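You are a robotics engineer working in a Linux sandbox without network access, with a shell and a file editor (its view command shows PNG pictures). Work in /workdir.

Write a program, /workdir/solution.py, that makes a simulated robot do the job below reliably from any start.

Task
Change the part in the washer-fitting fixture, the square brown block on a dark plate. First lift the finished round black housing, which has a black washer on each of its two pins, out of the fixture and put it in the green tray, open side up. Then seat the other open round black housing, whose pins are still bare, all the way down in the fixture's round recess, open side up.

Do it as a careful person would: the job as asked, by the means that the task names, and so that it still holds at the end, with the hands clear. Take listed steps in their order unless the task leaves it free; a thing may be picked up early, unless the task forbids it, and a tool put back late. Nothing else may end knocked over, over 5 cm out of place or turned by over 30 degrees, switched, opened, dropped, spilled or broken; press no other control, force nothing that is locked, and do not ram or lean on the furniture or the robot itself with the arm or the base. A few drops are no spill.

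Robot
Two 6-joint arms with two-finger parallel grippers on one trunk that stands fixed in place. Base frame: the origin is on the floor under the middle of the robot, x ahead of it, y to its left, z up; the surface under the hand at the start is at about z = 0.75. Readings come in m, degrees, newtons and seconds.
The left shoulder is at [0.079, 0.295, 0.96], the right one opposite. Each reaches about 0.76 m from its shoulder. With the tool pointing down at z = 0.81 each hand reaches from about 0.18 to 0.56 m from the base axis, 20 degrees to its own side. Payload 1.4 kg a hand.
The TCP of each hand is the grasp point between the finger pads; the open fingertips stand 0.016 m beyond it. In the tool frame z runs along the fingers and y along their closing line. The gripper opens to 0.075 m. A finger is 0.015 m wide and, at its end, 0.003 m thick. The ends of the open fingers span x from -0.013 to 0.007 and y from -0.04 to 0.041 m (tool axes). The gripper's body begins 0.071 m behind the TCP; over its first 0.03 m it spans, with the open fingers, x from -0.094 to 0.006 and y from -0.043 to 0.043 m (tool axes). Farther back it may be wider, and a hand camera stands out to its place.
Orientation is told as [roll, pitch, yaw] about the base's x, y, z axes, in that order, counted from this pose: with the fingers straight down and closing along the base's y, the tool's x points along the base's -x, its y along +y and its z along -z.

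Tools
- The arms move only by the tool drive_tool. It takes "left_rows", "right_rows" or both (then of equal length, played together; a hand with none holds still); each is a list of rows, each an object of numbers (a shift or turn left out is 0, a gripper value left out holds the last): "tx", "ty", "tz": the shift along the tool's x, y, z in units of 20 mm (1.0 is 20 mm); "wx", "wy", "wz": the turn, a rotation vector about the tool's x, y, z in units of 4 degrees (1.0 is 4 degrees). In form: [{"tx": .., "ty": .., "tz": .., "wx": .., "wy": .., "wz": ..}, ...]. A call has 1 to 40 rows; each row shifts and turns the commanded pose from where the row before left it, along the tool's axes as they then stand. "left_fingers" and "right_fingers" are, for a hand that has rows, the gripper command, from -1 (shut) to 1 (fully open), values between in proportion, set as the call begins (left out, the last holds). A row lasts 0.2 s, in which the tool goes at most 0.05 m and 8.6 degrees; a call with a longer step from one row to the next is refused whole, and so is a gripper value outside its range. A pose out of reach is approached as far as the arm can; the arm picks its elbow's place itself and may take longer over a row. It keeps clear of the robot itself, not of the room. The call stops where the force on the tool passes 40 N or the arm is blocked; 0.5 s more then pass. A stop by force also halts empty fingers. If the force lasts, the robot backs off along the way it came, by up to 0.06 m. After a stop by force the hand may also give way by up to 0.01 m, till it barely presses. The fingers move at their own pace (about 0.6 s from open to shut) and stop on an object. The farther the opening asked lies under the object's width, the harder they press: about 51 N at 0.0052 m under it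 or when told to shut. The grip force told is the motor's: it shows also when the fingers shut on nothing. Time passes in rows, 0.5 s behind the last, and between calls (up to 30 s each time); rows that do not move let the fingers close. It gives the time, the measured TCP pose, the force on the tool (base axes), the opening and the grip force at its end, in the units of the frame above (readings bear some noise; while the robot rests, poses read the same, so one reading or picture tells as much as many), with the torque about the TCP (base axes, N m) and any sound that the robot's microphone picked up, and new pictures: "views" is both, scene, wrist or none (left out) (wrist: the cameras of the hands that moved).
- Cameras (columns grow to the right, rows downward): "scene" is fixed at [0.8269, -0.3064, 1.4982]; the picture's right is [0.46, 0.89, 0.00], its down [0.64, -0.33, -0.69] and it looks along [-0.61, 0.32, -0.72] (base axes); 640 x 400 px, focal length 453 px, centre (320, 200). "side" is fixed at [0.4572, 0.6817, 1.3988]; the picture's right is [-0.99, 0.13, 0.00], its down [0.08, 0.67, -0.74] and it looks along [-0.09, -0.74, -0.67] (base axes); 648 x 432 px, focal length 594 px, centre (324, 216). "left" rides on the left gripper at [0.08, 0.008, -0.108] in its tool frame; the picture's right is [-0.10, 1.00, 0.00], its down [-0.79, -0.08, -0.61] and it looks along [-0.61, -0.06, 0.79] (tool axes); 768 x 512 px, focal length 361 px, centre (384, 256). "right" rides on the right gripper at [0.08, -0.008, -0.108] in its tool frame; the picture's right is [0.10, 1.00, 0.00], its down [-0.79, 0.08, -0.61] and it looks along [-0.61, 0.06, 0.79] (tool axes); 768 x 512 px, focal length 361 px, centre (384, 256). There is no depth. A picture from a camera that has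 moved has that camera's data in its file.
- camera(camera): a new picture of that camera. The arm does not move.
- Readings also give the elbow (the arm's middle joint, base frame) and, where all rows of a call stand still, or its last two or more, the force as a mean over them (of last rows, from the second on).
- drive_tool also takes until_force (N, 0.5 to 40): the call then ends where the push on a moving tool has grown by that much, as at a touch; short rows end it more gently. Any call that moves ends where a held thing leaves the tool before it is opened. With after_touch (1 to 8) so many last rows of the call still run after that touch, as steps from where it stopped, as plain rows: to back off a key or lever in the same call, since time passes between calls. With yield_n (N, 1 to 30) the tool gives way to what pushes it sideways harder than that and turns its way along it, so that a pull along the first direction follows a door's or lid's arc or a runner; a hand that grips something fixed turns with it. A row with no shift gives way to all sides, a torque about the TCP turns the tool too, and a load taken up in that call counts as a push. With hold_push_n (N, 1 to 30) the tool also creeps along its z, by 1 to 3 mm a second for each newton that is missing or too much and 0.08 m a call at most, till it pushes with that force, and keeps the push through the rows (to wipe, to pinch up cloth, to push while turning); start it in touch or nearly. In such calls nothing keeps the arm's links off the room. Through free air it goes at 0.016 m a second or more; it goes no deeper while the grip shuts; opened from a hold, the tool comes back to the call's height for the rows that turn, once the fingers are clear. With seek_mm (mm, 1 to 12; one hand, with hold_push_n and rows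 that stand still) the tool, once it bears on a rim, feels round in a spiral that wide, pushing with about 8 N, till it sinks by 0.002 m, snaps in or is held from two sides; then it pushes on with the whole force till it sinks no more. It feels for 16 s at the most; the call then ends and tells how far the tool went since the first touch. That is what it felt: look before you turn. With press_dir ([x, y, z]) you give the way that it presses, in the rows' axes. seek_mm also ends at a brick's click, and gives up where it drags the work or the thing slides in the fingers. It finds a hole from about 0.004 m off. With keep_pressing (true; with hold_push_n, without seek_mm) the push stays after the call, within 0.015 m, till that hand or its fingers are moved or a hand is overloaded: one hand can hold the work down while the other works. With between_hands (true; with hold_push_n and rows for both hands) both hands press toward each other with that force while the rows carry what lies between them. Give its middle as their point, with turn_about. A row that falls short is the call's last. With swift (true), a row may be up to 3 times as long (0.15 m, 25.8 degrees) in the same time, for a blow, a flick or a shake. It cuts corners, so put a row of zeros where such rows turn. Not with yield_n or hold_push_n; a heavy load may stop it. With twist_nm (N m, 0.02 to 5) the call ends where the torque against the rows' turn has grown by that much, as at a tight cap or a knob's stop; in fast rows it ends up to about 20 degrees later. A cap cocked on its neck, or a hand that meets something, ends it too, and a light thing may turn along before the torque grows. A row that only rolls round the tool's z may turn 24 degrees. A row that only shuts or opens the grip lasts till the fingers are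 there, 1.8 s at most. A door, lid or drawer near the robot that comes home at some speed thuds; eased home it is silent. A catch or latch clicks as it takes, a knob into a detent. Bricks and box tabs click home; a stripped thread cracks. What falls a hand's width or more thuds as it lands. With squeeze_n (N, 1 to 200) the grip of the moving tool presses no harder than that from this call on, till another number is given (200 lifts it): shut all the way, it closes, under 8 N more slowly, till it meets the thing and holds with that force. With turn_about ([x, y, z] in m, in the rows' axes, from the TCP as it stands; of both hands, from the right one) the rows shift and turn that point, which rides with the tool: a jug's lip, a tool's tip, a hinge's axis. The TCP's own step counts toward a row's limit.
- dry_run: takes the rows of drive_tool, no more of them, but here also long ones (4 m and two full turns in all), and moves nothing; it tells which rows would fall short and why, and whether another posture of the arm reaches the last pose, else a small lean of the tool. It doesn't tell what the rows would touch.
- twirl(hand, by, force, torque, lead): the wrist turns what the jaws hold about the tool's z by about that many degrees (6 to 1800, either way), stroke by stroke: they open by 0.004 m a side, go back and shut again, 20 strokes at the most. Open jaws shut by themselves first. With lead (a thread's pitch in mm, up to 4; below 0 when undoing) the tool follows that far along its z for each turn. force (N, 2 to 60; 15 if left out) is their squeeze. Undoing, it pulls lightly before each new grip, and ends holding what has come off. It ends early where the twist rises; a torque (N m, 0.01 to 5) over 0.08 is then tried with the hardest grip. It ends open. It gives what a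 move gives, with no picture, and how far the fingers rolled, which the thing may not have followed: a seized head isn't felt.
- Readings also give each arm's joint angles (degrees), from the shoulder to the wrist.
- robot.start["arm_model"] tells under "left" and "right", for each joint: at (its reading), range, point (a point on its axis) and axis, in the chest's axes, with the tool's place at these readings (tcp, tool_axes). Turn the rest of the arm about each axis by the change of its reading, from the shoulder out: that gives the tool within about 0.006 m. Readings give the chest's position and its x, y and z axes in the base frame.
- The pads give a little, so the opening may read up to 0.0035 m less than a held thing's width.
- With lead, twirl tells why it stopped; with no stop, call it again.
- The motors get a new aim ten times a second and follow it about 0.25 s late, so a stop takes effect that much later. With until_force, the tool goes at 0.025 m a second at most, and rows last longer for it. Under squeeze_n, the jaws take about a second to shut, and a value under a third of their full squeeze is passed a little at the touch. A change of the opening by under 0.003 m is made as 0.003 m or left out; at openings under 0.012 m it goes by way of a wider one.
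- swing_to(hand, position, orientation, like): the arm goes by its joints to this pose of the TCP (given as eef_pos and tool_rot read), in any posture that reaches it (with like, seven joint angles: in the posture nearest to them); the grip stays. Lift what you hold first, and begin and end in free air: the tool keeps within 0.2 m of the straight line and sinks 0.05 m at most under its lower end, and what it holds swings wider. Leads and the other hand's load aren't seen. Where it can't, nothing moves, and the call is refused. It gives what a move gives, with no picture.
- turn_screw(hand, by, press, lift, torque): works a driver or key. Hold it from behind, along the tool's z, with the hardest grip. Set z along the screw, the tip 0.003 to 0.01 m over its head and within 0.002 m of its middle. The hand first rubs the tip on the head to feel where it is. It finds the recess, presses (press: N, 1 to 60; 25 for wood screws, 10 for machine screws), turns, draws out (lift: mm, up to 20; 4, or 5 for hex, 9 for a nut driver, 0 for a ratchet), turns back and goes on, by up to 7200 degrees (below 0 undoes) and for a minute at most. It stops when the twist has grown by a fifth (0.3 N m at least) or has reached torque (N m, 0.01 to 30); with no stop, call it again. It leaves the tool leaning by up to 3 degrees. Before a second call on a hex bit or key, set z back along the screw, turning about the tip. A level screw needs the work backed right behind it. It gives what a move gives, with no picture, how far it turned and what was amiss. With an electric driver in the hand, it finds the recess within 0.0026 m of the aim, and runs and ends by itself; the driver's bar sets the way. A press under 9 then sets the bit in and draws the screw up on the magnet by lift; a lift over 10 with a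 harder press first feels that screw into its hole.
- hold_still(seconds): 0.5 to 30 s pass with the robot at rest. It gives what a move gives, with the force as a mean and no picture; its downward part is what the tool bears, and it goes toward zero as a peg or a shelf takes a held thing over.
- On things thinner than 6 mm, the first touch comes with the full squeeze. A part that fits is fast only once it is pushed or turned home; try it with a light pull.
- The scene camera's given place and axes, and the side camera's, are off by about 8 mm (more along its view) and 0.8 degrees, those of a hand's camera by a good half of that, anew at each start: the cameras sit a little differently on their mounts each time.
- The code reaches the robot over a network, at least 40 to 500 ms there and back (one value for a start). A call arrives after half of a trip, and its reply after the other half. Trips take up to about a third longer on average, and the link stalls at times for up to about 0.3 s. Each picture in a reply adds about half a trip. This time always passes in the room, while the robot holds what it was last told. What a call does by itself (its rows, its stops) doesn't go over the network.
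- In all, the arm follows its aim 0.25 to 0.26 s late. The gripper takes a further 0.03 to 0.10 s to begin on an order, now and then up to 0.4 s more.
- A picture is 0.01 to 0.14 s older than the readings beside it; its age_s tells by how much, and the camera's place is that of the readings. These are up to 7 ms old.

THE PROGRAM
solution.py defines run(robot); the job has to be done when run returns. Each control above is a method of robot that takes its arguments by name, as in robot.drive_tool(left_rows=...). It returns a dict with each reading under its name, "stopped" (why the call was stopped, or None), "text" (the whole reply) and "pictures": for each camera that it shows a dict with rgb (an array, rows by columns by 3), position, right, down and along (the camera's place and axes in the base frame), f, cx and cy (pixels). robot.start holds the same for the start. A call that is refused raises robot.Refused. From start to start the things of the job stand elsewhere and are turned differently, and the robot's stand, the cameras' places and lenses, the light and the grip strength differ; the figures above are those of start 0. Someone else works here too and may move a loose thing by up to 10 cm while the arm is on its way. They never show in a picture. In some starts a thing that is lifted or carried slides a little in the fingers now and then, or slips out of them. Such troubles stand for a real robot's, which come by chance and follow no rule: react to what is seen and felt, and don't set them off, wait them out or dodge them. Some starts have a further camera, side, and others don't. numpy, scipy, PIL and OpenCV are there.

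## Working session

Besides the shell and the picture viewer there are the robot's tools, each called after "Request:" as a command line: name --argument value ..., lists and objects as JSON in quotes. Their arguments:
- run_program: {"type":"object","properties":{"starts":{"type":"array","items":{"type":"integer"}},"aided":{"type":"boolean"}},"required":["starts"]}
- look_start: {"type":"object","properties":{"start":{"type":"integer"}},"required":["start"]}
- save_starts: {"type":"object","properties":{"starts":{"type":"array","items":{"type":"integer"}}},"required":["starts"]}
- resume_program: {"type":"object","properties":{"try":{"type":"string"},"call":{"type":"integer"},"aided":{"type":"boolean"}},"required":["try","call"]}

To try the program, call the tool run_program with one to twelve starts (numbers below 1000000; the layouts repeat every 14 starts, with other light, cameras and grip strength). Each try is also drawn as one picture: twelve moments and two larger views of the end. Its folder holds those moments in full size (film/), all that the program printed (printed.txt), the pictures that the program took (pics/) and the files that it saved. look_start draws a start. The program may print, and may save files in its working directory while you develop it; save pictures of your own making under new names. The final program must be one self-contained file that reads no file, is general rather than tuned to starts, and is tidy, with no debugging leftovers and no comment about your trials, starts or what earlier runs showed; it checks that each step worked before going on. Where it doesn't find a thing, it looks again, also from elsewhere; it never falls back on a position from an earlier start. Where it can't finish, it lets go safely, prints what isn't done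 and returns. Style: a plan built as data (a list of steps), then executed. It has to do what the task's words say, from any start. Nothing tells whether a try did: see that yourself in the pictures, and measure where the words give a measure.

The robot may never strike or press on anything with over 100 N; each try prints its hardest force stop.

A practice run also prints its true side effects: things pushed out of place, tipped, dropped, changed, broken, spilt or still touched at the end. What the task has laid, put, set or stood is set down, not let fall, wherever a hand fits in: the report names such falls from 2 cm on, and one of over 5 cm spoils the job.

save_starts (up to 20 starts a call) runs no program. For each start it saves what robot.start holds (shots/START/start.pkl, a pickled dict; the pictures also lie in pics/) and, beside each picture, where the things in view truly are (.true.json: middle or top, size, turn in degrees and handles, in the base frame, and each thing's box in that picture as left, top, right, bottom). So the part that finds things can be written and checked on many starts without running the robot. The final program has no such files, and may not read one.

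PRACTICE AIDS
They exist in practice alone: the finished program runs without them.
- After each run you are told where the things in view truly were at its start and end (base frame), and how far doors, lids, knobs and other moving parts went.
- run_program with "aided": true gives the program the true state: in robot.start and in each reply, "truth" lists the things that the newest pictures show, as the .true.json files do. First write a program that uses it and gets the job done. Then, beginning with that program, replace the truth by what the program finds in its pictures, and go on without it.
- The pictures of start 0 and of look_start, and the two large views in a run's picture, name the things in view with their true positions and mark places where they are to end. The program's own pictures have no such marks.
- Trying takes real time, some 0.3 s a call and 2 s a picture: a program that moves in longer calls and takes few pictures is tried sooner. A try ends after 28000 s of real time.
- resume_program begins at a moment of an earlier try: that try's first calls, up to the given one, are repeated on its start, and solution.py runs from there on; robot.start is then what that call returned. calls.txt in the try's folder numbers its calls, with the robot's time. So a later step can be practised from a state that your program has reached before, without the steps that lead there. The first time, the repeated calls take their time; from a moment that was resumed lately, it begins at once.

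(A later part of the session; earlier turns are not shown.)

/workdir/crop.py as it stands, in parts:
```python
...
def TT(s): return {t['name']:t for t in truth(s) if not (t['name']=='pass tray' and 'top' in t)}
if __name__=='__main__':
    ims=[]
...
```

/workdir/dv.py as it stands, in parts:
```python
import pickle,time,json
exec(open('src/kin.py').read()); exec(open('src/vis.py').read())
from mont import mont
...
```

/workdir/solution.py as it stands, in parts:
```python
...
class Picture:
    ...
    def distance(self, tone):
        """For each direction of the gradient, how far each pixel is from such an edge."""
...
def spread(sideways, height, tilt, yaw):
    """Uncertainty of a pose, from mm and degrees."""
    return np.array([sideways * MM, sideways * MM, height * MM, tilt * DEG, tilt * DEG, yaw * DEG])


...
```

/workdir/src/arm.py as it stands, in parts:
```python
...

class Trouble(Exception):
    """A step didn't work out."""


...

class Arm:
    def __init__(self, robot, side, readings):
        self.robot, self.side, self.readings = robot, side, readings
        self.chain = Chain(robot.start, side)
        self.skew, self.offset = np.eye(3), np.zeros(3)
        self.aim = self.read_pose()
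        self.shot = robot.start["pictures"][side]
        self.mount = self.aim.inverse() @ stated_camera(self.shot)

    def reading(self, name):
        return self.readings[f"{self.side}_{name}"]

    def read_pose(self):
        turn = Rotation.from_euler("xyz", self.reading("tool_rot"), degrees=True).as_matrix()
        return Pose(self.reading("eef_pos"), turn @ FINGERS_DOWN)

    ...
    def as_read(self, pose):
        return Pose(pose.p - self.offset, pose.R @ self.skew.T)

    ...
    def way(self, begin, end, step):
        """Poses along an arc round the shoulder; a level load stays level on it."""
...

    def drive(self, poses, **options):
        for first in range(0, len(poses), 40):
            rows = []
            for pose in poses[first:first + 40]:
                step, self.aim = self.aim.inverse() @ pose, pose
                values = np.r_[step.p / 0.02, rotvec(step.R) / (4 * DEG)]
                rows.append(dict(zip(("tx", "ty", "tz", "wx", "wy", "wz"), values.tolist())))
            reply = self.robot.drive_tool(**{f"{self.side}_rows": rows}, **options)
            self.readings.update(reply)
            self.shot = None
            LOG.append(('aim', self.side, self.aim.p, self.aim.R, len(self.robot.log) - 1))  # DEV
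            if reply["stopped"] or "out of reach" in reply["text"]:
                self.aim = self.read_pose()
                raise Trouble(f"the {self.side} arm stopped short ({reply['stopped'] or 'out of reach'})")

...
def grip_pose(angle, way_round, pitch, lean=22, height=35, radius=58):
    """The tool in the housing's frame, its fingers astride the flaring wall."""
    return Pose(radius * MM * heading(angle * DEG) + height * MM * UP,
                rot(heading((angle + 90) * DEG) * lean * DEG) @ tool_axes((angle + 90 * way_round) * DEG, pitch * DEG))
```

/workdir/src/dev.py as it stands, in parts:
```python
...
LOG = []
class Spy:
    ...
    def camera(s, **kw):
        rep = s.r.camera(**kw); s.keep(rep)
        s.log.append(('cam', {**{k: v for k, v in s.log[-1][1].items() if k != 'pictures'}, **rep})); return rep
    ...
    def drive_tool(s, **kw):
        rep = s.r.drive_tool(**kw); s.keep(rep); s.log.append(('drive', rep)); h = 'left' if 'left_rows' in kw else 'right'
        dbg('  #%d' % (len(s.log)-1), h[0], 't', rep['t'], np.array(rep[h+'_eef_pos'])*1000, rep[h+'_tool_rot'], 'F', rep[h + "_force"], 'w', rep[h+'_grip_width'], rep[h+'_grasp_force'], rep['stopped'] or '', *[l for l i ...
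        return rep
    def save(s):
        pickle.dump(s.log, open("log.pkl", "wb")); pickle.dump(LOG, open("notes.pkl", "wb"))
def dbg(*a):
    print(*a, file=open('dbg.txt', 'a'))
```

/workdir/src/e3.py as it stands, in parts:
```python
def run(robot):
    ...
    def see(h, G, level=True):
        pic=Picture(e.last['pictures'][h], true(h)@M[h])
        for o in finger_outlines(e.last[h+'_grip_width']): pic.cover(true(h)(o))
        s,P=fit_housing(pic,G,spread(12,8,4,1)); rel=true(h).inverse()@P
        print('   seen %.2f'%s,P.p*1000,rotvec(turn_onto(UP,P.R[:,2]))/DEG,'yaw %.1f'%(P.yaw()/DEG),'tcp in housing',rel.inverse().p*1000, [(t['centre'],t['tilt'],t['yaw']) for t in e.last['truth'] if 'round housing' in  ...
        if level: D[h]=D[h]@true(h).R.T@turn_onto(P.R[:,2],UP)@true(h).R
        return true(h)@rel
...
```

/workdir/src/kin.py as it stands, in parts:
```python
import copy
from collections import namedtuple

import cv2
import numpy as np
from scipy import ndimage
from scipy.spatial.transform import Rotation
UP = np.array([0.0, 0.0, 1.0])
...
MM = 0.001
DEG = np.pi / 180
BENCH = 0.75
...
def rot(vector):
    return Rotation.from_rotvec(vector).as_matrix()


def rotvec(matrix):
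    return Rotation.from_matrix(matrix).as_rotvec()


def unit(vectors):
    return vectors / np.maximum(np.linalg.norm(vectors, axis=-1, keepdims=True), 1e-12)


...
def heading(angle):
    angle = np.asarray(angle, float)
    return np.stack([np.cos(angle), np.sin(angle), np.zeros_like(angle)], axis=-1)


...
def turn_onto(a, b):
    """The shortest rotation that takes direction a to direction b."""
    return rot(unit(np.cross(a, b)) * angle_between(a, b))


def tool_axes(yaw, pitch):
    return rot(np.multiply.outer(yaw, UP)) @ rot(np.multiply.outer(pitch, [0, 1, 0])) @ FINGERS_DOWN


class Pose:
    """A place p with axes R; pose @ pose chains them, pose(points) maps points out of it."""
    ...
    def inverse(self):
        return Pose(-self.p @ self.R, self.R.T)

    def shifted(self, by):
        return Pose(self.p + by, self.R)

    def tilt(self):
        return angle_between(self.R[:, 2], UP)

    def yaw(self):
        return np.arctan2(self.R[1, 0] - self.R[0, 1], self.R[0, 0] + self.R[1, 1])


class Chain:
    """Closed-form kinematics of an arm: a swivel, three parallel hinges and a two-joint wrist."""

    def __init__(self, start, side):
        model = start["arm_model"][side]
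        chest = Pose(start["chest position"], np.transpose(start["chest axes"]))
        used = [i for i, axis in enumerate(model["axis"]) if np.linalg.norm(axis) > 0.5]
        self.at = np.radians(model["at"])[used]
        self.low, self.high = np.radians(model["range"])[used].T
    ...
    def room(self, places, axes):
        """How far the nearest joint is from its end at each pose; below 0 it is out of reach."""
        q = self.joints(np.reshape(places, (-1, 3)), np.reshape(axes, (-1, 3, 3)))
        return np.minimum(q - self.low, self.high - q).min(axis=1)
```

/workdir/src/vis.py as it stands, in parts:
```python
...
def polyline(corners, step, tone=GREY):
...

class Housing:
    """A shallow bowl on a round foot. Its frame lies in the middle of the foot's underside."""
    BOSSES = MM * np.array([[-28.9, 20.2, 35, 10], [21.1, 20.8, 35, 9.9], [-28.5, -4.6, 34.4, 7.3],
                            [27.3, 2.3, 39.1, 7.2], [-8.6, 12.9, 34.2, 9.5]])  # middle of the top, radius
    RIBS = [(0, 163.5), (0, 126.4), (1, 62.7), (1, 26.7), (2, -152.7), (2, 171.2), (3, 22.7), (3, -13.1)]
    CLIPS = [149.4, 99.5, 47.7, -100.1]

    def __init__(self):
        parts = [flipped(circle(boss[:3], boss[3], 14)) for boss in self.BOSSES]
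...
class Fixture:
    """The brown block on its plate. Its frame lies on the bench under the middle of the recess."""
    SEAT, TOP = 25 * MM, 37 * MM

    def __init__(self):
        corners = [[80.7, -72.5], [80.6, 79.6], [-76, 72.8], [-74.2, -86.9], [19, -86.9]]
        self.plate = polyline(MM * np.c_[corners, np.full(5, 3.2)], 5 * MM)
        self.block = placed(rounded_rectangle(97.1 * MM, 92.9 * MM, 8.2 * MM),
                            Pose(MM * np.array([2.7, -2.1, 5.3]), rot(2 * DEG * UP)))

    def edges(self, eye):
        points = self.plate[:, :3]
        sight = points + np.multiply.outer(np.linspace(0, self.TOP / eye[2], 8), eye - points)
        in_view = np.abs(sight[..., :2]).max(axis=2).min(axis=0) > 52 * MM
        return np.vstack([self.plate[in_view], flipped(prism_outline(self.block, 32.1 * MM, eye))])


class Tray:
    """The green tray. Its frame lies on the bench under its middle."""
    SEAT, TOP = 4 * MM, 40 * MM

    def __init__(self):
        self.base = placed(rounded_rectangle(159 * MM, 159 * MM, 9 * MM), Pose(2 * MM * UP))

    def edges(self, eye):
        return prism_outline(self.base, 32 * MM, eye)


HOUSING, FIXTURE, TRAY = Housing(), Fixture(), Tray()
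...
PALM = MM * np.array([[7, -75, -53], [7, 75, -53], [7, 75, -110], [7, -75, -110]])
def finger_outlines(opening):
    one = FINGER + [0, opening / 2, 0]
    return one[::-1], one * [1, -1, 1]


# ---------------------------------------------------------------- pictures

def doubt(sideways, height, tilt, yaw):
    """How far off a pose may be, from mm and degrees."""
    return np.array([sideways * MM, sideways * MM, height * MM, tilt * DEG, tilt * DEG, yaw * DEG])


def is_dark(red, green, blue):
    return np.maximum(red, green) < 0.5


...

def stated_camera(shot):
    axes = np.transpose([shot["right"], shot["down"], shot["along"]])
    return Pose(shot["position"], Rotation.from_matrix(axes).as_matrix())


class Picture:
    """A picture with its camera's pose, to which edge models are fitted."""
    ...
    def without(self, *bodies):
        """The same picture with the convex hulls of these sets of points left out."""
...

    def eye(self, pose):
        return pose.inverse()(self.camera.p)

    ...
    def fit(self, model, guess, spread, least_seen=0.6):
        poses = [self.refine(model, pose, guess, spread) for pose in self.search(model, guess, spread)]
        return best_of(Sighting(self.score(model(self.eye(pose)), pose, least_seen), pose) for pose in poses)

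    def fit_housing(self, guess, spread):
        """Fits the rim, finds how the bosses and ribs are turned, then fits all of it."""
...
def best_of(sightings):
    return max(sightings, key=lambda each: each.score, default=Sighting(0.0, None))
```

```bash
cd /workdir && python3 - <<'E'
s=open('src/arm.py').read()
a=s.index('    def drive(')
s=s[:a]+'''    def drive(self, poses, opening=None):
        """Plays commanded poses; the fingers start for an opening at the same time."""
        fingers = {} if opening is None else {f"{self.side}_fingers": 2 * opening / WIDE_OPEN - 1}
        for first in range(0, len(poses), 40):
            aims = [self.aim] + poses[first:first + 40]
            steps = [a.inverse() @ b for a, b in zip(aims, aims[1:])]
            rows = [dict(zip(ROW_KEYS, np.r_[each.p / (20 * MM), rotvec(each.R) / (4 * DEG)].tolist()))
                    for each in steps]
            reply = self.robot.drive_tool(**{f"{self.side}_rows": rows}, **fingers)
            self.readings.update(reply)
            self.aim, self.shot = aims[-1], None
            LOG.append(('aim', self.side, self.aim.p, self.aim.R, len(self.robot.log) - 1))  # DEV
            if reply["stopped"] or "out of reach" in reply["text"]:
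                self.aim = self.read_pose()
                raise Trouble(f"the {self.side} arm stopped short ({reply['stopped'] or 'out of reach'})")

    def move(self, goal, step=25 * MM, opening=None):
        self.drive(self.way(self.aim, self.as_read(goal), step), opening)

    def nudge(self, goal, step=7 * MM):
        """Moves the command by what the tool still lacks, as the soft joints rest off their aim."""
        now = self.pose()
        self.drive(self.way(self.aim, Pose(self.aim.p + goal.p - now.p, goal.R @ now.R.T @ self.aim.R), step))

    def settle(self, goal, tolerance=1.5 * MM, tries=4):
        for _ in range(tries):
            if distance(goal, self.pose()) > tolerance:
                self.nudge(goal)

    def rise(self, height):
        lacking = height - self.pose().p[2]
        if lacking > 15 * MM:
            self.nudge(self.pose().shifted(lacking * UP), 15 * MM)

    def set_fingers(self, opening):
        self.drive([self.aim] * 4, opening)

    def holds(self):
        return 1 * MM < self.reading("grip_width") < 10 * MM

    def hand_outlines(self):
        return [self.pose()(each) for each in (PALM, *finger_outlines(self.reading("grip_width")))]

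    def whole_picture(self):
        self.shot = self.shot or self.robot.camera(camera=self.side)["pictures"][self.side]
        return Picture(self.shot, self.pose() @ self.mount)

    def picture(self):
        return self.whole_picture().without(*self.hand_outlines())

    def calibrate(self):
        """Finds where the camera sits on the hand, from the outline of the open fingers."""
        picture = self.whole_picture()
        edges = np.vstack([polyline(each, 2.5 * MM) for each in finger_outlines(self.reading("grip_width"))])
        stated = picture.camera @ self.stated_mount.inverse()
        score, tool = picture.fit(lambda eye: edges, stated, doubt(5, 5, 0.5, 0.5))
        dbg('calibrate %.2f' % score, (stated.inverse() @ tool).p / MM, rotvec(stated.R.T @ tool.R) / DEG)  # DEV
        if score > self.mount_score:
            self.mount, self.mount_score = tool.inverse() @ picture.camera, score

    def correct(self, seen, height):
        """Corrects the readings by a thing known to stand level at a height, and gives its corrected pose."""
        before = self.pose()
        self.skew = self.skew @ before.R.T @ turn_onto(seen.R[:, 2], UP) @ before.R
        pose = self.pose() @ before.inverse() @ seen
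        shift = (height - pose.p[2]) * UP
        self.offset = self.offset + shift
        dbg('   skew', rotvec(self.skew) / DEG, 'offset %.1f' % (self.offset[2] / MM))  # DEV
        return pose.shifted(shift)

    def look_at(self, place, height=0.13):
        """Holds the open hand over a place, so that the fingers don't hide it from the camera."""
        bearing = self.bearing(place)
        views = [Pose(place + height * UP + 0.2 * pitch * heading(bearing), tool_axes(bearing, pitch))
                 for pitch in DEG * np.array([-10, -20, 0, -30, 10, -40, 20])]
        view = views[np.argmax(np.minimum(self.room(views), 10 * DEG))]
        self.rise(TRAVEL_HEIGHT)
        self.move(view, opening=WIDE_OPEN)
        if self.reading("grip_width") < WIDE_OPEN - 0.5 * MM:
            self.set_fingers(WIDE_OPEN)
        self.calibrate()

    def is_parked(self):
        return distance(self.pose(), self.parking) < 40 * MM

    def park(self):
        if not self.is_parked():
            self.rise(TRAVEL_HEIGHT)
            self.move(self.parking, 35 * MM)
'''
s=s.replace('''class Arm:
    def __init__(self, robot, side, readings):
''','''class Arm:
    """One arm and its camera. Its readings are off by a skew and an offset, which its pictures tell."""

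    def __init__(self, robot, side, readings):
''')
s=s.replace('''        self.mount = self.aim.inverse() @ stated_camera(self.shot)
''','''        self.stated_mount = self.aim.inverse() @ stated_camera(self.shot)
        self.mount, self.mount_score = self.stated_mount, 0.5
        shoulder = self.chain.point[0]
        outward = np.sign(shoulder[1]) * 10 * DEG
        self.parking = Pose(np.r_[shoulder[:2], BENCH + 0.22] + 0.22 * heading(outward), tool_axes(outward, -10 * DEG))
''')
s=s.replace('''class Trouble(''','''ROW_KEYS = ("tx", "ty", "tz", "wx", "wy", "wz")
WIDE_OPEN = 75 * MM
TRAVEL_HEIGHT = BENCH + 0.13  # an empty hand passes over the work here


class Trouble(''')
open('src/arm.py','w').write(s)
k=open('src/kin.py').read().replace('''class Chain:''','''def distance(a, b):
    return np.linalg.norm(a.p - b.p)


class Chain:'''); open('src/kin.py','w').write(k)
v=open('src/vis.py').read()
a=v.index('def is_dark'); b=v.index('def stated_camera'); col=v[a:b]; v=v[:a]+v[b:]
v=v.replace('class Housing:',col+'class Housing:')
v=v.replace("    SEAT, TOP = 25 * MM, 37 * MM\n","    SEAT, TOP = 25 * MM, 37 * MM\n    AIM, PLAY = 1.2 * MM, 3.5 * MM  # how far from the middle a housing may be to go in, and to count as in\n")
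v=v.replace("    SEAT, TOP = 4 * MM, 40 * MM\n","    SEAT, TOP = 4 * MM, 40 * MM\n    AIM, PLAY = 4 * MM, 25 * MM\n")
open('src/vis.py','w').write(v)
E
cat > src/job.py <<'E'


# ---------------------------------------------------------------- finding the things

GOOD_FIT = 0.58
SURVEY_SPOTS = [(0.35, 0.25), (0.45, 0.05), (0.5, 0.3), (0.3, 0.42)]  # for the left hand, mirrored for the right


class Thing:
    def __init__(self, name, model, colour, rests_at=None):
        self.name, self.model, self.colour = name, model, colour
        self.rests_at = rests_at  # its height, for as long as it is known to stand level
        self.pose = None

    def is_found(self):
        return self.pose is not None


class Cell:
    """The robot and what it knows of the things on the bench."""

    def __init__(self, robot):
        self.robot = robot
        readings = dict(robot.start)
        self.arms = [Arm(robot, side, readings) for side in ("left", "right")]
        self.finished = Thing("finished housing", HOUSING, is_dark, BENCH + FIXTURE.SEAT)
        self.bare = Thing("bare housing", HOUSING, is_dark, BENCH)
        self.fixture = Thing("fixture", FIXTURE, is_dark)
        self.tray = Thing("green tray", TRAY, is_green)

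    def make_way_for(self, arm):
        for other in self.arms:
            if other is not arm:
                other.park()

    def hands_are_clear(self):
        return all(arm.is_parked() for arm in self.arms)

    def pictures(self):
        """New pictures from ever more viewpoints."""
        for name in ("scene", "side"):
            if name in self.robot.start["pictures"]:
                yield Picture(self.robot.camera(camera=name)["pictures"][name])
        for arm in self.arms:
            yield arm.picture()
        if any(arm.holds() for arm in self.arms):
            return
        for x, y in SURVEY_SPOTS:
            for arm, sign in zip(self.arms, (1, -1)):
                self.make_way_for(arm)
                arm.look_at(np.array([x, sign * y, BENCH]), 0.22)
                yield arm.picture()

    def find(self, thing):
        if not any(self.find_in(picture, thing) for picture in self.pictures()):
            raise Trouble(f"the {thing.name} isn't to be seen")

    def find_in(self, picture, thing):
        last = thing.pose or Pose([0.45, 0, BENCH])
        spots = sorted((Pose(spot, rot(last.yaw() * UP)) for spot in picture.spots(thing.colour)),
                       key=lambda spot: distance(spot, last))
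        for spot in spots:
            if thing.model is HOUSING:
                score, pose = picture.fit_housing(spot.shifted(12 * MM * UP), doubt(20, 15, 3 if thing.rests_at else 8, 0))
            else:
                score, pose = picture.fit(thing.model.edges, spot, doubt(20, 8, 2, 30))
            if score > GOOD_FIT:
                pose = picture.at_height(pose, thing.rests_at or BENCH)
                dbg('find', thing.name, '%.2f' % score, pose.p / MM, 'tilt %.1f' % (pose.tilt() / DEG))  # DEV
                if thing.model is not HOUSING or self.is_that_housing(picture, pose, thing):
                    thing.pose = pose
                    return True
        return False

    def is_that_housing(self, picture, pose, housing):
        """The finished housing is the one first seen in the fixture; from then on each is followed."""
        other = self.bare if housing is self.finished else self.finished
        if other.is_found():
            return distance(pose, other.pose) > (distance(pose, housing.pose) if housing.is_found() else 0.11)
        picture = picture.without(pose(HOUSING.hull))
        guesses = [pose @ Pose(-FIXTURE.SEAT * UP, rot(turn * DEG * UP)) for turn in range(0, 360, 30)]
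        score, fixture = best_of(picture.fit(FIXTURE.edges, each, doubt(2, 4, 1, 12), 0.4) for each in guesses)
        dbg('fixture under it %.2f' % score, fixture.p / MM, 'yaw %.1f' % (fixture.yaw() / DEG))  # DEV
        if score > GOOD_FIT:
            self.fixture.pose = fixture
        return score > GOOD_FIT


# ---------------------------------------------------------------- moving a housing

WALL_SPOTS = {-60: 0, -72: 2, -46: 3, -128: 5, 84: 8, 108: 10}  # bearings free of ribs and lugs: how much less liked
PITCHES = {-20: 0, -10: 2, -28: 5, 0: 6, 10: 14}
WALL_LEAN = 24 * DEG
FOOT_RADIUS = 39 * MM
ASTRIDE = 21 * MM  # the opening with which the fingers pass over the wall
CLEARANCE = 17 * MM  # of a carried housing over its holder


def wall_grip(bearing, way_round, pitch):
    """The tool in the housing's frame, its fingers astride the flaring wall."""
    lean = rot(heading((bearing + 90) * DEG) * WALL_LEAN)
    return Pose(56.4 * MM * heading(bearing * DEG) + 33 * MM * UP,
                lean @ tool_axes((bearing + 90 * way_round) * DEG, pitch * DEG))


class Transfer:
    """Takes one housing to one holder, steering by what the hand's camera shows."""

    def __init__(self, cell, housing, holder):
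        self.cell, self.housing, self.holder = cell, housing, holder
        self.arm = None
        self.grip = None  # the tool in the housing's frame
        self.end_yaw = None
        self.taken_from = None

    def actions(self):
        return [self.choose_grip, self.reach, self.take, self.lift, self.carry, self.lower, self.let_go]

    def see_housing(self, spread):
        score, pose = self.arm.picture().fit_housing(self.housing.pose, spread)
        dbg('see', self.housing.name, '%.2f' % score, (pose.p - self.housing.pose.p) / MM, 'tilt %.1f' % (pose.tilt() / DEG), show_grip(pose.inverse() @ self.arm.pose()), true_of(self))  # DEV
        note(self.arm, 'h', pose, score)  # DEV
        if score > GOOD_FIT:
            self.housing.pose = self.arm.correct(pose, self.housing.rests_at) if self.housing.rests_at else pose
        return score > GOOD_FIT

    def see_holder(self, guess, spread):
        picture = self.arm.picture().without(self.housing.pose(HOUSING.hull))
        score, pose = picture.fit(self.holder.model.edges, guess, spread, least_seen=0.3)
        dbg('see', self.holder.name, '%.2f' % score, (pose.p - guess.p) / MM, 'tilt %.1f' % (pose.tilt() / DEG), 'REL', (pose.inverse() @ self.housing.pose).p / MM, '%.1f' % ((pose.inverse() @ self.housing.pose).tilt() / DEG), true_of(self))  # DEV
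        note(self.arm, self.holder.name[0], pose, score)  # DEV
        if score > GOOD_FIT:
            self.holder.pose = pose
        return score > GOOD_FIT

    def in_holder(self):
        """The housing's pose, counted from its seat in the holder."""
        return (self.holder.pose.inverse() @ self.housing.pose).shifted(-self.holder.model.SEAT * UP)

    def tool_for(self, height):
        """The tool's pose that holds the housing level at a height over its seat."""
        turn = rot((self.end_yaw - self.holder.pose.yaw()) * UP)
        return self.holder.pose @ Pose((self.holder.model.SEAT + height) * UP, turn) @ self.grip

    def is_done(self):
        """Looks at the housing from close by: does it sit flat in its holder?"""
        housing, holder = self.housing, self.holder
        for _ in range(3):
            self.arm = self.cell.arms[0 if housing.pose.p[1] + holder.pose.p[1] > 0 else 1]
            self.cell.make_way_for(self.arm)
            self.arm.look_at(np.r_[housing.pose.p[:2], BENCH + 15 * MM])
            if self.see_housing(doubt(20, 15, 4 if housing.rests_at else 10, 0)):
                break
            self.cell.find(housing)
        else:
            raise Trouble(f"the {housing.name} can't be made out from close by")
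        under = Pose(housing.pose.p - holder.model.SEAT * UP, holder.pose.R)
        if distance(under, holder.pose) > 0.12 or not self.see_holder(under, doubt(8, 6, 3, 4)):
            return False
        off = self.in_holder()
        return np.hypot(*off.p[:2]) < holder.model.PLAY and off.p[2] < 2 * holder.model.AIM and off.tilt() < 3 * DEG

    def choose_grip(self):
        """Picks the spot on the wall, and the housing's final turn, that leave the joints the most room."""
        arm, begin, end = self.arm, self.housing.pose, self.holder.pose
        twists = np.arange(-120, 121, 10)
        yaws = begin.yaw() + arm.bearing(end.p) - arm.bearing(begin.p) + twists * DEG
        choices = []
        for bearing, way_round, pitch in itertools.product(WALL_SPOTS, (1, -1), PITCHES):
            grip = wall_grip(bearing, way_round, pitch)
            tools = [begin @ grip] + [Pose(end.p, rot(yaw * UP)) @ grip for yaw in yaws]
            rooms = np.minimum(arm.room(tools), arm.room([each.shifted(80 * MM * UP) for each in tools])) / DEG
            rooms = np.minimum(rooms[0], rooms[1:])
            costs = WALL_SPOTS[bearing] + PITCHES[pitch] + 0.06 * np.abs(twists) + 60 * np.exp(-rooms / 6)
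            choices.append((costs.min(), rooms[costs.argmin()], yaws[costs.argmin()], grip))
        _, room, self.end_yaw, self.grip = min(choices, key=lambda choice: choice[0])
        dbg('GRIP', show_grip(self.grip), 'room %.0f twist %.0f' % (room, (self.end_yaw - yaws[12]) / DEG))  # DEV
        if room < 0:
            raise Trouble(f"the {self.housing.name} is out of reach")

    def follow_housing(self, spread):
        before = self.housing.pose
        if not self.see_housing(spread) or distance(before, self.housing.pose) > 3 * spread[0]:
            raise Trouble(f"the {self.housing.name} is no longer where it was")

    def reach(self):
        arm, short = self.arm, Pose([0, 0, -24 * MM])
        arm.move((self.housing.pose @ self.grip @ short).shifted(45 * MM * UP), opening=ASTRIDE)
        self.follow_housing(doubt(14, 8, 4, 0))
        arm.nudge(self.housing.pose @ self.grip @ short, 10 * MM)
        self.follow_housing(doubt(5, 4, 2, 0))
        arm.settle(self.housing.pose @ self.grip @ short, 3 * MM, tries=2)
        for _ in range(3):
            arm.settle(self.housing.pose @ self.grip, tries=2)
            self.follow_housing(doubt(4, 3, 2, 0))
            if distance(arm.pose(), self.housing.pose @ self.grip) < 3 * MM:
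                return
        raise Trouble(f"the fingers don't get astride the wall of the {self.housing.name}")

    def take(self):
        self.housing.rests_at, self.taken_from = None, self.arm.pose()
        self.arm.set_fingers(0)
        if not self.arm.holds():
            raise Trouble(f"the fingers missed the wall of the {self.housing.name}")

    def check_hold(self):
        """Measures anew how the housing lies in the fingers, as it may slide."""
        self.housing.pose = self.arm.pose() @ self.grip.inverse()
        if not (self.arm.holds() and (self.see_housing(doubt(2, 2, 2, 0)) or self.see_housing(doubt(6, 10, 10, 0)))):
            raise Trouble(f"the {self.housing.name} has slipped")
        self.grip = self.housing.pose.inverse() @ self.arm.pose()

    def carrying_height(self):
        return BENCH + self.holder.model.TOP + CLEARANCE

    def lift(self):
        rise = max(self.carrying_height() - self.housing.pose.p[2], CLEARANCE)
        self.arm.settle(self.arm.pose().shifted(rise * UP), 4 * MM, tries=2)
        self.check_hold()

    def carry(self):
        over = Pose(np.r_[self.holder.pose.p[:2], self.carrying_height()], rot(self.end_yaw * UP))
        self.arm.nudge(over @ self.grip, 18 * MM)

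    def measure(self, spread):
        self.check_hold()
        return self.see_holder(self.holder.pose, spread)

    def line_up(self):
        """Brings the housing's foot just over the holder's opening."""
        model = self.holder.model
        height = model.TOP - model.SEAT + 6 * MM
        for look in range(5):
            if not self.measure(doubt(4, 3, 1.5, 1.5) if look else doubt(18, 10, 3, 5)):
                return False
            off = self.in_holder()
            if look and np.hypot(*off.p[:2]) < model.AIM and off.p[2] < height + 5 * MM:
                break
            self.arm.settle(self.tool_for(height), 0.7 * model.AIM, tries=3)
        return True

    def sink(self):
        """Lets the housing down until its foot stands on the seat."""
        for _ in range(4):
            self.arm.nudge(self.tool_for(max(-2 * MM, self.in_holder().p[2] - 30 * MM)), 4 * MM)
            if not self.measure(doubt(3, 3, 1, 1)):
                return False
            off = self.in_holder()
            if off.p[2] - FOOT_RADIUS * off.tilt() < 1.5 * MM and off.tilt() < 6 * DEG:
                return True
        return False

    def lower(self):
        for _ in range(4):
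            lined_up = self.line_up()
            if lined_up and self.sink():
                return
            self.arm.settle(self.arm.pose().shifted((self.carrying_height() - self.housing.pose.p[2]) * UP), 5 * MM, 3)
            if not lined_up:
                self.cell.find(self.holder)
                self.carry()
        raise Trouble(f"the {self.housing.name} doesn't go down into the {self.holder.name}")

    def let_go(self):
        self.arm.set_fingers(17 * MM)
        self.taken_from = None
        self.arm.nudge(self.arm.pose() @ Pose([0, 0, -35 * MM]))

    def recover(self):
        """Frees the hand; a housing that it still holds is set down where it was taken."""
        if self.taken_from is None:
            return
        arm = self.arm
        if arm.holds():
            if distance(arm.pose(), self.taken_from) > 10 * MM:
                for tool in (arm.pose(), self.taken_from):
                    arm.settle(Pose(np.r_[tool.p[:2], self.carrying_height() + self.grip.p[2]], tool.R), 4 * MM, 2)
            arm.settle(self.taken_from, 3 * MM, tries=2)
        self.housing.pose = arm.pose() @ self.grip.inverse()
        self.let_go()


# ---------------------------------------------------------------- the plan

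Step = namedtuple("Step", "goal is_done actions recover", defaults=[lambda: None])
ATTEMPTS = 6


def make_plan(cell):
    unload = Transfer(cell, cell.finished, cell.tray)
    load = Transfer(cell, cell.bare, cell.fixture)
    return [
        Step("find the finished housing in the fixture", cell.finished.is_found, [partial(cell.find, cell.finished)]),
        Step("find the green tray", cell.tray.is_found, [partial(cell.find, cell.tray)]),
        Step("find the bare housing", cell.bare.is_found, [partial(cell.find, cell.bare)]),
        Step("put the finished housing in the green tray", unload.is_done, unload.actions(), unload.recover),
        Step("seat the bare housing in the fixture", load.is_done, load.actions(), load.recover),
        Step("take the hands clear", cell.hands_are_clear, [arm.park for arm in cell.arms]),
    ]


def carry_out(step, robot):
    """Repeats a step's actions until its check passes, and tells whether it did."""
    for attempts_left in range(ATTEMPTS, -1, -1):
        try:
            if step.is_done():
                return True
            for action in step.actions if attempts_left else []:
                dbg('--', getattr(action, '__name__', 'find'))  # DEV
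                action()
        except (Trouble, robot.Refused) as trouble:
            print(f"Trying to {step.goal}: {trouble}.")
            dbg('TROUBLE', trouble)  # DEV
            with suppress(Trouble, robot.Refused):
                step.recover()
    return False


def run(robot):
    cell = Cell(robot)
    plan = make_plan(cell)
    for index, step in enumerate(plan):
        if not carry_out(step, robot):
            print("Not done: " + "; ".join(each.goal for each in plan[index:-1] or [step]) + ".")
            carry_out(plan[-1], robot)
            return
    print("The part is changed.")
E
python3 - <<'E'
import os
os.chdir('/workdir')
k=open('src/kin.py').read().replace("import copy\nfrom collections import namedtuple\n","import copy\nimport itertools\nfrom collections import namedtuple\nfrom contextlib import suppress\nfrom functools import partial\n"); open('src/kin.py','w').write(k)
d=open('src/dev.py').read()
d+='''
def show_grip(t):
    o=unit(t.p*[1,1,0]); y=t.R[:,1]*np.sign(t.R[:,1]@o)
    return 'r %.1f z %.1f phi %.0f lean %.1f pitch %.1f'%(1000*np.hypot(*t.p[:2]),1000*t.p[2],np.arctan2(t.p[1],t.p[0])/DEG,-np.arcsin(y[2])/DEG,np.arctan2(t.R[2,0],-t.R[2,2])/DEG)
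def true_of(tr):
    T=tr.arm.robot.T
    try:
        h=T['empty round housing' if tr.housing.name[0]=='b' else 'fully fitted round housing']; g=T['brown nest']['top'] if tr.holder.name[0]=='f' else T['pass tray']['centre']
        return 'TRUE %.0f %.0f low %.0f tilt %d'%(1000*(h['centre'][0]-g[0]),1000*(h['centre'][1]-g[1]),1000*h['foot_top_z'][0]-750,h['tilt'])
    except KeyError: return ''
def note(arm,kind,pose,score):
    c=(arm.pose()@arm.mount).inverse()@pose
    LOG.append(('fit',arm.side,c.p,c.R,max(i for i,(t,r) in enumerate(arm.robot.log) if arm.side in (r.get('pictures') or {})),kind,score))
_run = run
def run(robot):
    e = Spy(robot)
    try: _run(e)
    finally: e.save()
'''
open('src/dev.py','w').write(d)
open('mk.sh','w').write('''#!/bin/bash
cd /workdir
if [ "$1" = final ]; then cat src/kin.py src/vis.py src/arm.py src/job.py | grep -v '# DEV$' > solution.py
else cat src/kin.py src/vis.py src/arm.py src/job.py src/dev.py $1 > solution.py; fi
python3 -c "import ast;ast.parse(open('solution.py').read())" && wc -l solution.py
''')
v=open('src/vis.py').read()
v=v.replace('''    def eye(self, pose):''','''    def at_height(self, pose, height):
        """Slides a pose along the line of sight to a height."""
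        ray = pose.p - self.camera.p
        return pose.shifted(ray * (height - pose.p[2]) / ray[2])

    def eye(self, pose):''')
open('src/vis.py','w').write(v)
E
chmod +x mk.sh; ./mk.sh; df -h /workdir | tail -1; du -sh runs
```

```text
964 solution.py
/dev/vda        252G  2.2G   79G   3% /
271M	runs
```

Request:
run_program --starts '[0,1]' --aided true

```text
start 0: the program ran to its end; ended at 187 s after 111 calls; force stops 0; side effects: none; picture: runs/007_start0/film.png
truly, at the start (base frame, m): fully fitted round housing middle [0.52, 0.069, 0.8], turned -90.0 degrees; pass tray top [0.347, -0.189, 0.754], turned 40.0 degrees; empty round housing middle [0.33, 0.255, 0.775], turned 21.0 degrees; brown nest top [0.52, 0.07, 0.775], turned -90.0 degrees; rubber washer middle [0.541, 0.099, 0.81], turned -90.0 degrees; pass tray middle [0.347, -0.189, 0.77], turned 40.0 degrees; rubber washer middle [0.541, 0.049, 0.81], turned -90.0 degrees; brown nest fixture middle [0.523, 0.066, 0.769], turned -90.0 degrees; tablet button middle [0.63, 0.342, 0.761], slid to -0.0 (shut 0.0, open 0.001); tablet middle [0.596, 0.446, 0.799], turned -9.0 degrees; housing cover middle [0.595, -0.14, 0.765], turned -90.0 degrees
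truly, at the end (base frame, m): fully fitted round housing middle [0.522, 0.07, 0.8], turned -166.0 degrees; pass tray top [0.347, -0.189, 0.754], turned 40.0 degrees; empty round housing middle [0.33, 0.255, 0.775], turned 21.0 degrees; brown nest top [0.521, 0.07, 0.775], turned -90.0 degrees; pass tray middle [0.347, -0.189, 0.77], turned 40.0 degrees; tablet middle [0.596, 0.446, 0.799], turned -9.0 degrees; rubber washer middle [0.507, 0.044, 0.81], turned -166.0 degrees; tablet button middle [0.63, 0.342, 0.761], slid to -0.0 (shut 0.0, open 0.001); housing cover middle [0.595, -0.14, 0.765], turned -90.0 degrees; brown nest fixture middle [0.523, 0.066, 0.769], turned -90.0 degrees; rubber washer middle [0.556, 0.057, 0.81], turned -166.0 degrees
truly, parts that move: tablet button slides from 0 (shut) to 1 (open) mm: -0 at the start, -0 to -0 on the way, -0 at the end; console power switch turns from 0 (shut) to 50 (open) degrees: 50 at the start, 50 to 50 on the way, 50 at the end; inspect button slides from 0 (shut) to 3 (open) mm: -0 at the start, -0 to -0 on the way, -0 at the end; green button slides from 0 (shut) to 3 (open) mm: -0 at the start, -0 to -0 on the way, -0 at the end
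Trying to put the finished housing in the green tray: the fingers don't get astride the wall of the finished housing.
Trying to put the finished housing in the green tray: the fingers don't get astride the wall of the finished housing.
Trying to put the finished housing in the green tray: the fingers don't get astride the wall of the finished housing.
Trying to put the finished housing in the green tray: the fingers don't get astride the wall of the finished housing.
Trying to put the finished housing in the green tray: the right arm stopped short (out of reach).
Trying to put the finished housing in the green tray: the finished housing doesn't go down into the green tray.
Not done: put the finished housing in the green tray; seat the bare housing in the fixture.

start 1: the program ran to its end; ended at 181 s after 103 calls; force stops 7, the hardest at 53 N; side effects: pass tray was pushed out of place; pass tray is still touched; picture: runs/007_start1/film.png
truly, at the start (base frame, m): fully fitted round housing middle [0.57, 0.069, 0.8], turned -90.0 degrees; pass tray top [0.462, -0.191, 0.754], turned -25.0 degrees; empty round housing middle [0.426, 0.338, 0.775], turned -73.0 degrees; brown nest top [0.57, 0.07, 0.775], turned -90.0 degrees; pass tray middle [0.462, -0.191, 0.77], turned -25.0 degrees; rubber washer middle [0.591, 0.099, 0.81], turned -90.0 degrees; rubber washer middle [0.591, 0.049, 0.81], turned -90.0 degrees; brown nest fixture middle [0.573, 0.066, 0.769], turned -90.0 degrees; housing cover middle [0.645, -0.14, 0.765], turned -90.0 degrees; tablet middle [0.646, 0.446, 0.799], turned -9.0 degrees; tablet button middle [0.68, 0.342, 0.761], slid to -0.0 (shut 0.0, open 0.001)
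truly, at the end (base frame, m): fully fitted round housing middle [0.571, 0.071, 0.8], turned -111.0 degrees; pass tray top [0.315, -0.372, 0.754], turned -70.0 degrees; empty round housing middle [0.426, 0.338, 0.775], turned -73.0 degrees; brown nest top [0.573, 0.071, 0.775], turned -90.0 degrees; pass tray middle [0.315, -0.372, 0.77], turned -70.0 degrees; housing cover middle [0.645, -0.14, 0.765], turned -90.0 degrees; reject tray middle [0.66, -0.595, 0.77], turned -90.0 degrees; rubber washer middle [0.583, 0.044, 0.81], turned -111.0 degrees; brown nest fixture middle [0.575, 0.068, 0.769], turned -90.0 degrees; tablet middle [0.646, 0.446, 0.799], turned -9.0 degrees; console cord middle [0.87, -0.411, 0.767]; rubber washer middle [0.601, 0.092, 0.81], turned -111.0 degrees
truly, parts that move: tablet button slides from 0 (shut) to 1 (open) mm: -0 at the start, -0 to -0 on the way, -0 at the end; console power switch turns from 0 (shut) to 50 (open) degrees: 50 at the start, 50 to 50 on the way, 50 at the end; green button slides from 0 (shut) to 3 (open) mm: -0 at the start, -0 to -0 on the way, -0 at the end
Trying to put the finished housing in the green tray: the right arm stopped short (stopped in row 3 (right hand): the force on the tool passed its limit at 43 N (the readings are from after the stop); the commanded pose is now the measured one).
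Trying to put the finished housing in the green tray: the fingers don't get astride the wall of the finished housing.
Trying to put the finished housing in the green tray: the fingers don't get astride the wall of the finished housing.
Trying to put the finished housing in the green tray: the fingers don't get astride the wall of the finished housing.
Trying to put the finished housing in the green tray: the fingers don't get astride the wall of the finished housing.
Trying to put the finished housing in the green tray: the finished housing is no longer where it was.
Not done: put the finished housing in the green tray; seat the bare housing in the fixture.
Trying to take the hands clear: the right arm stopped short (stopped in row 18 (right hand): the force on the tool passed its limit at 40 N (the readings are from after the stop); the commanded pose is now the measured one).
Trying to take the hands clear: the right arm stopped short (stopped in row 9 (right hand): the force on the tool passed its limit at 40 N (the readings are from after the stop); the commanded pose is now the measured one).
Trying to take the hands clear: the right arm stopped short (stopped in row 8 (right hand): the force on the tool passed its limit at 50 N (the readings are from after the stop); the commanded pose is now the measured one).
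Trying to take the hands clear: the right arm stopped short (stopped in row 7 (right hand): the force on the tool passed its limit at 53 N (the readings are from after the stop); the commanded pose is now the measured one).
Trying to take the hands clear: the right arm stopped short (stopped in row 8 (right hand): the force on the tool passed its limit at 51 N (the readings are from after the stop); the commanded pose is now the measured one).
Trying to take the hands clear: the right arm stopped short (stopped in row 8 (right hand): the force on the tool passed its limit at 46 N (the readings are from after the stop); the commanded pose is now the measured one).
```

```bash
cd /workdir && sed 's/gripper is.*//' runs/007_start0/dbg.txt | cut -c1-170 | head -40; echo; cut -c1-170 runs/007_start1/dbg.txt | head -34
```

```text
-- find
find finished housing 0.67 [511.6  76.2 775. ] tilt 0.5
fixture under it 0.99 [512.7  74.9 753. ] yaw 0.8
-- find
find green tray 0.87 [ 331.4 -181.9  750. ] tilt 1.2
-- find
find bare housing 0.68 [500.6  89.4 750. ] tilt 0.6
find bare housing 0.69 [500.4  89.8 750. ] tilt 0.9
find bare housing 0.69 [500.5  89.6 750. ] tilt 0.8
find bare housing 0.68 [500.7  89.3 750. ] tilt 0.4
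find bare housing 0.70 [500.   90.2 750. ] tilt 1.0
find bare housing 0.69 [500.5  89.6 750. ] tilt 0.8
find bare housing 0.71 [499.9  90.1 750. ] tilt 1.1
find bare housing 0.69 [320.9 261.6 750. ] tilt 0.5
  #4 l t 15.2 [277.  338.4 971. ] [0.3, -9.8, 10.3] F [4.1, 0.2, 2.6] w 0.075 0.1 
  #5 r t 18.0 [455.2  29.5 899.7] [-0.2, -20.0, 39.5] F [-7.8, -5.6, -0.6] w 0.075 0.1 
calibrate 0.86 [ 8.5  3.8 -2.7] [ 0.2  0.1 -0.1]
see finished housing 0.82 [ 5.8 -2.1  3.9] tilt 1.4 r 74.9 z 121.8 phi -57 lean 1.3 pitch -19.2 TRUE 173 258 low 25 tilt 0
   skew [ 1.1  0.8 -0.4] offset -2.9
-- choose_grip
GRIP r 56.4 z 33.0 phi -60 lean 24.0 pitch -20.0 room 28 twist -110
-- reach
  #7 r t 23.6 [464.3  30.1 871.4] [-23.4, -18.9, 128.6] F [7.7, 5.8, -1.4] w 0.0215 0.0 
see finished housing 0.87 [5.9 2.7 5.1] tilt 2.4 r 69.7 z 91.4 phi -54 lean 20.8 pitch -19.1 TRUE 173 258 low 25 tilt 0
   skew [-1.3  1.3  0.3] offset -5.0
  #9 r t 26.4 [470.3  34.2 845.7] [-28.4, -19.2, 130.5] F [0.1, -0.1, 2.8] w 0.0215 0.1 
see finished housing 0.88 [-0.5 -0.3 -1.5] tilt 0.1 r 61.9 z 67.2 phi -54 lean 25.5 pitch -20.3 TRUE 173 258 low 25 tilt 0
   skew [-1.2  1.2  0.3] offset -3.5
  #11 r t 29.0 [467.   31.1 832.7] [-27.1, -19.3, 130.0] F [-3.4, -1.2, 2.1] w 0.0215 0.1 
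  #12 r t 30.6 [469.9  36.8 807.9] [-26.1, -19.3, 129.5] F [-7.4, -5.8, 2.5] w 0.0215 0.0 
  #13 r t 31.6 [470.3  39.9 808.7] [-25.8, -19.1, 129.2] F [-3.1, -2.9, 1.5] w 0.0213 0.1 
see finished housing 0.84 [-1.3  4.7 -0.3] tilt 0.1 r 60.3 z 30.5 phi -52 lean 23.0 pitch -19.7 TRUE 174 260 low 25 tilt 0
   skew [-1.3  1.2  0.3] offset -3.2
  #15 r t 34.0 [468.9  48.4 810.9] [-26.6, -19.1, 127.0] F [-4.4, -4.5, 2.1] w 0.0215 0.1 
see finished housing 0.86 [ 0.5 -0.3  0.1] tilt 0.1 r 57.2 z 32.6 phi -48 lean 23.8 pitch -19.7 TRUE 174 260 low 25 tilt 0
   skew [-1.2  1.3  0.2] offset -3.3
  #17 r t 37.1 [466.6  62.4 814.1] [-27.7, -19.5, 116.0] F [-3.1, -3.8, 1.6] w 0.0215 0.0 
  #18 r t 38.1 [466.4  62.3 814. ] [-27.6, -19.3, 115.7] F [-2.8, -4.3, 1.8] w 0.0215 0.3 
see finished housing 0.89 [-0.6 -0.4 -0.8] tilt 0.5 r 54.1 z 36.1 phi -50 lean 25.2 pitch -20.1 TRUE 174 260 low 25 tilt 0
   skew [-0.8  1.4  0.1] offset -2.9

-- find
find finished housing 0.70 [582.5  70.  775. ] tilt 0.8
fixture under it 0.96 [578.2  70.7 744.4] yaw 0.4
-- find
find green tray 0.99 [ 468.9 -186.   750. ] tilt 0.3
-- find
find bare housing 0.69 [563.1  73.4 750. ] tilt 0.8
find bare housing 0.69 [563.2  73.3 750. ] tilt 0.9
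find bare housing 0.69 [563.   73.3 750. ] tilt 0.7
find bare housing 0.69 [563.3  73.3 750. ] tilt 0.9
find bare housing 0.69 [563.2  73.3 750. ] tilt 0.7
find bare housing 0.69 [563.4  73.4 750. ] tilt 1.0
find bare housing 0.69 [563.3  73.3 750. ] tilt 0.9
find bare housing 0.73 [446.4 331.6 750. ] tilt 1.8
  #4 l t 18.1 [278.  339.1 970.8] [0.2, -9.8, 10.1] F [5.1, -0.1, 3.0] w 0.075 0.0 
  #5 r t 20.9 [493.3   8.1 900.2] [-0.1, -30.1, 35.4] F [-0.6, 0.4, -0.5] w 0.075 0.1 
calibrate 0.86 [-4.5 -5.5  0.4] [ 0.1 -0.4  0.1]
see finished housing 0.84 [-9.3 14.7 20.6] tilt 4.6 r 102.0 z 113.0 phi -45 lean -0.0 pitch -25.5 TRUE 108 260 low 25 tilt 0
   skew [-0.   4.6  0. ] offset -12.2
-- choose_grip
GRIP r 56.4 z 33.0 phi -60 lean 24.0 pitch -20.0 room 26 twist -70
-- reach
  #7 r t 26.5 [513.2  41.9 885.2] [-26.3, -22.0, 130.4] F [3.6, 2.1, -0.2] w 0.0206 0.0 
see finished housing 0.90 [13.2 -3.8  7.7] tilt 6.1 r 66.9 z 95.9 phi -56 lean 19.6 pitch -24.0 TRUE 108 260 low 25 tilt 0
   skew [-3.6  0.9  3.3] offset -14.3
  #9 r t 29.4 [515.4  35.5 837.4] [-28.9, -18.1, 129.8] F [8.7, 5.0, -1.3] w 0.0206 0.0 
see finished housing 0.87 [-0.7  2.4  0.8] tilt 0.3 r 69.5 z 47.6 phi -48 lean 22.6 pitch -20.2 TRUE 108 260 low 25 tilt 0
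   skew [-3.9  1.1  3.3] offset -14.8
  #11 r t 31.6 [513.1  41.4 841. ] [-30.1, -17.8, 130.0] F [0.6, -1.5, -1.4] w 0.0206 0.1 
  #12 r t 33.2 [518.1  52.1 840.8] [-31.2, -17.6, 130.2] F [-8.2, -7.3, 3.6] w 0.021 1.1 
  #13 r t 34.6 [518.5  52.7 839.3] [-30.4, -17.7, 129.4] F [-5.7, -6.9, 8.5] w 0.021 1.5 
see finished housing 0.85 [-0.8  2.6 -0.9] tilt 2.2 r 55.9 z 52.7 phi -57 lean 21.9 pitch -19.5 TRUE 108 261 low 23 tilt 2
   skew [-6.   1.6  3.8] offset -11.6
  #15 r t 37.0 [518.4  53.2 838.2] [-32.3, -17.8, 129.6] F [-4.0, -4.7, 18.5] w 0.0211 1.9 
```

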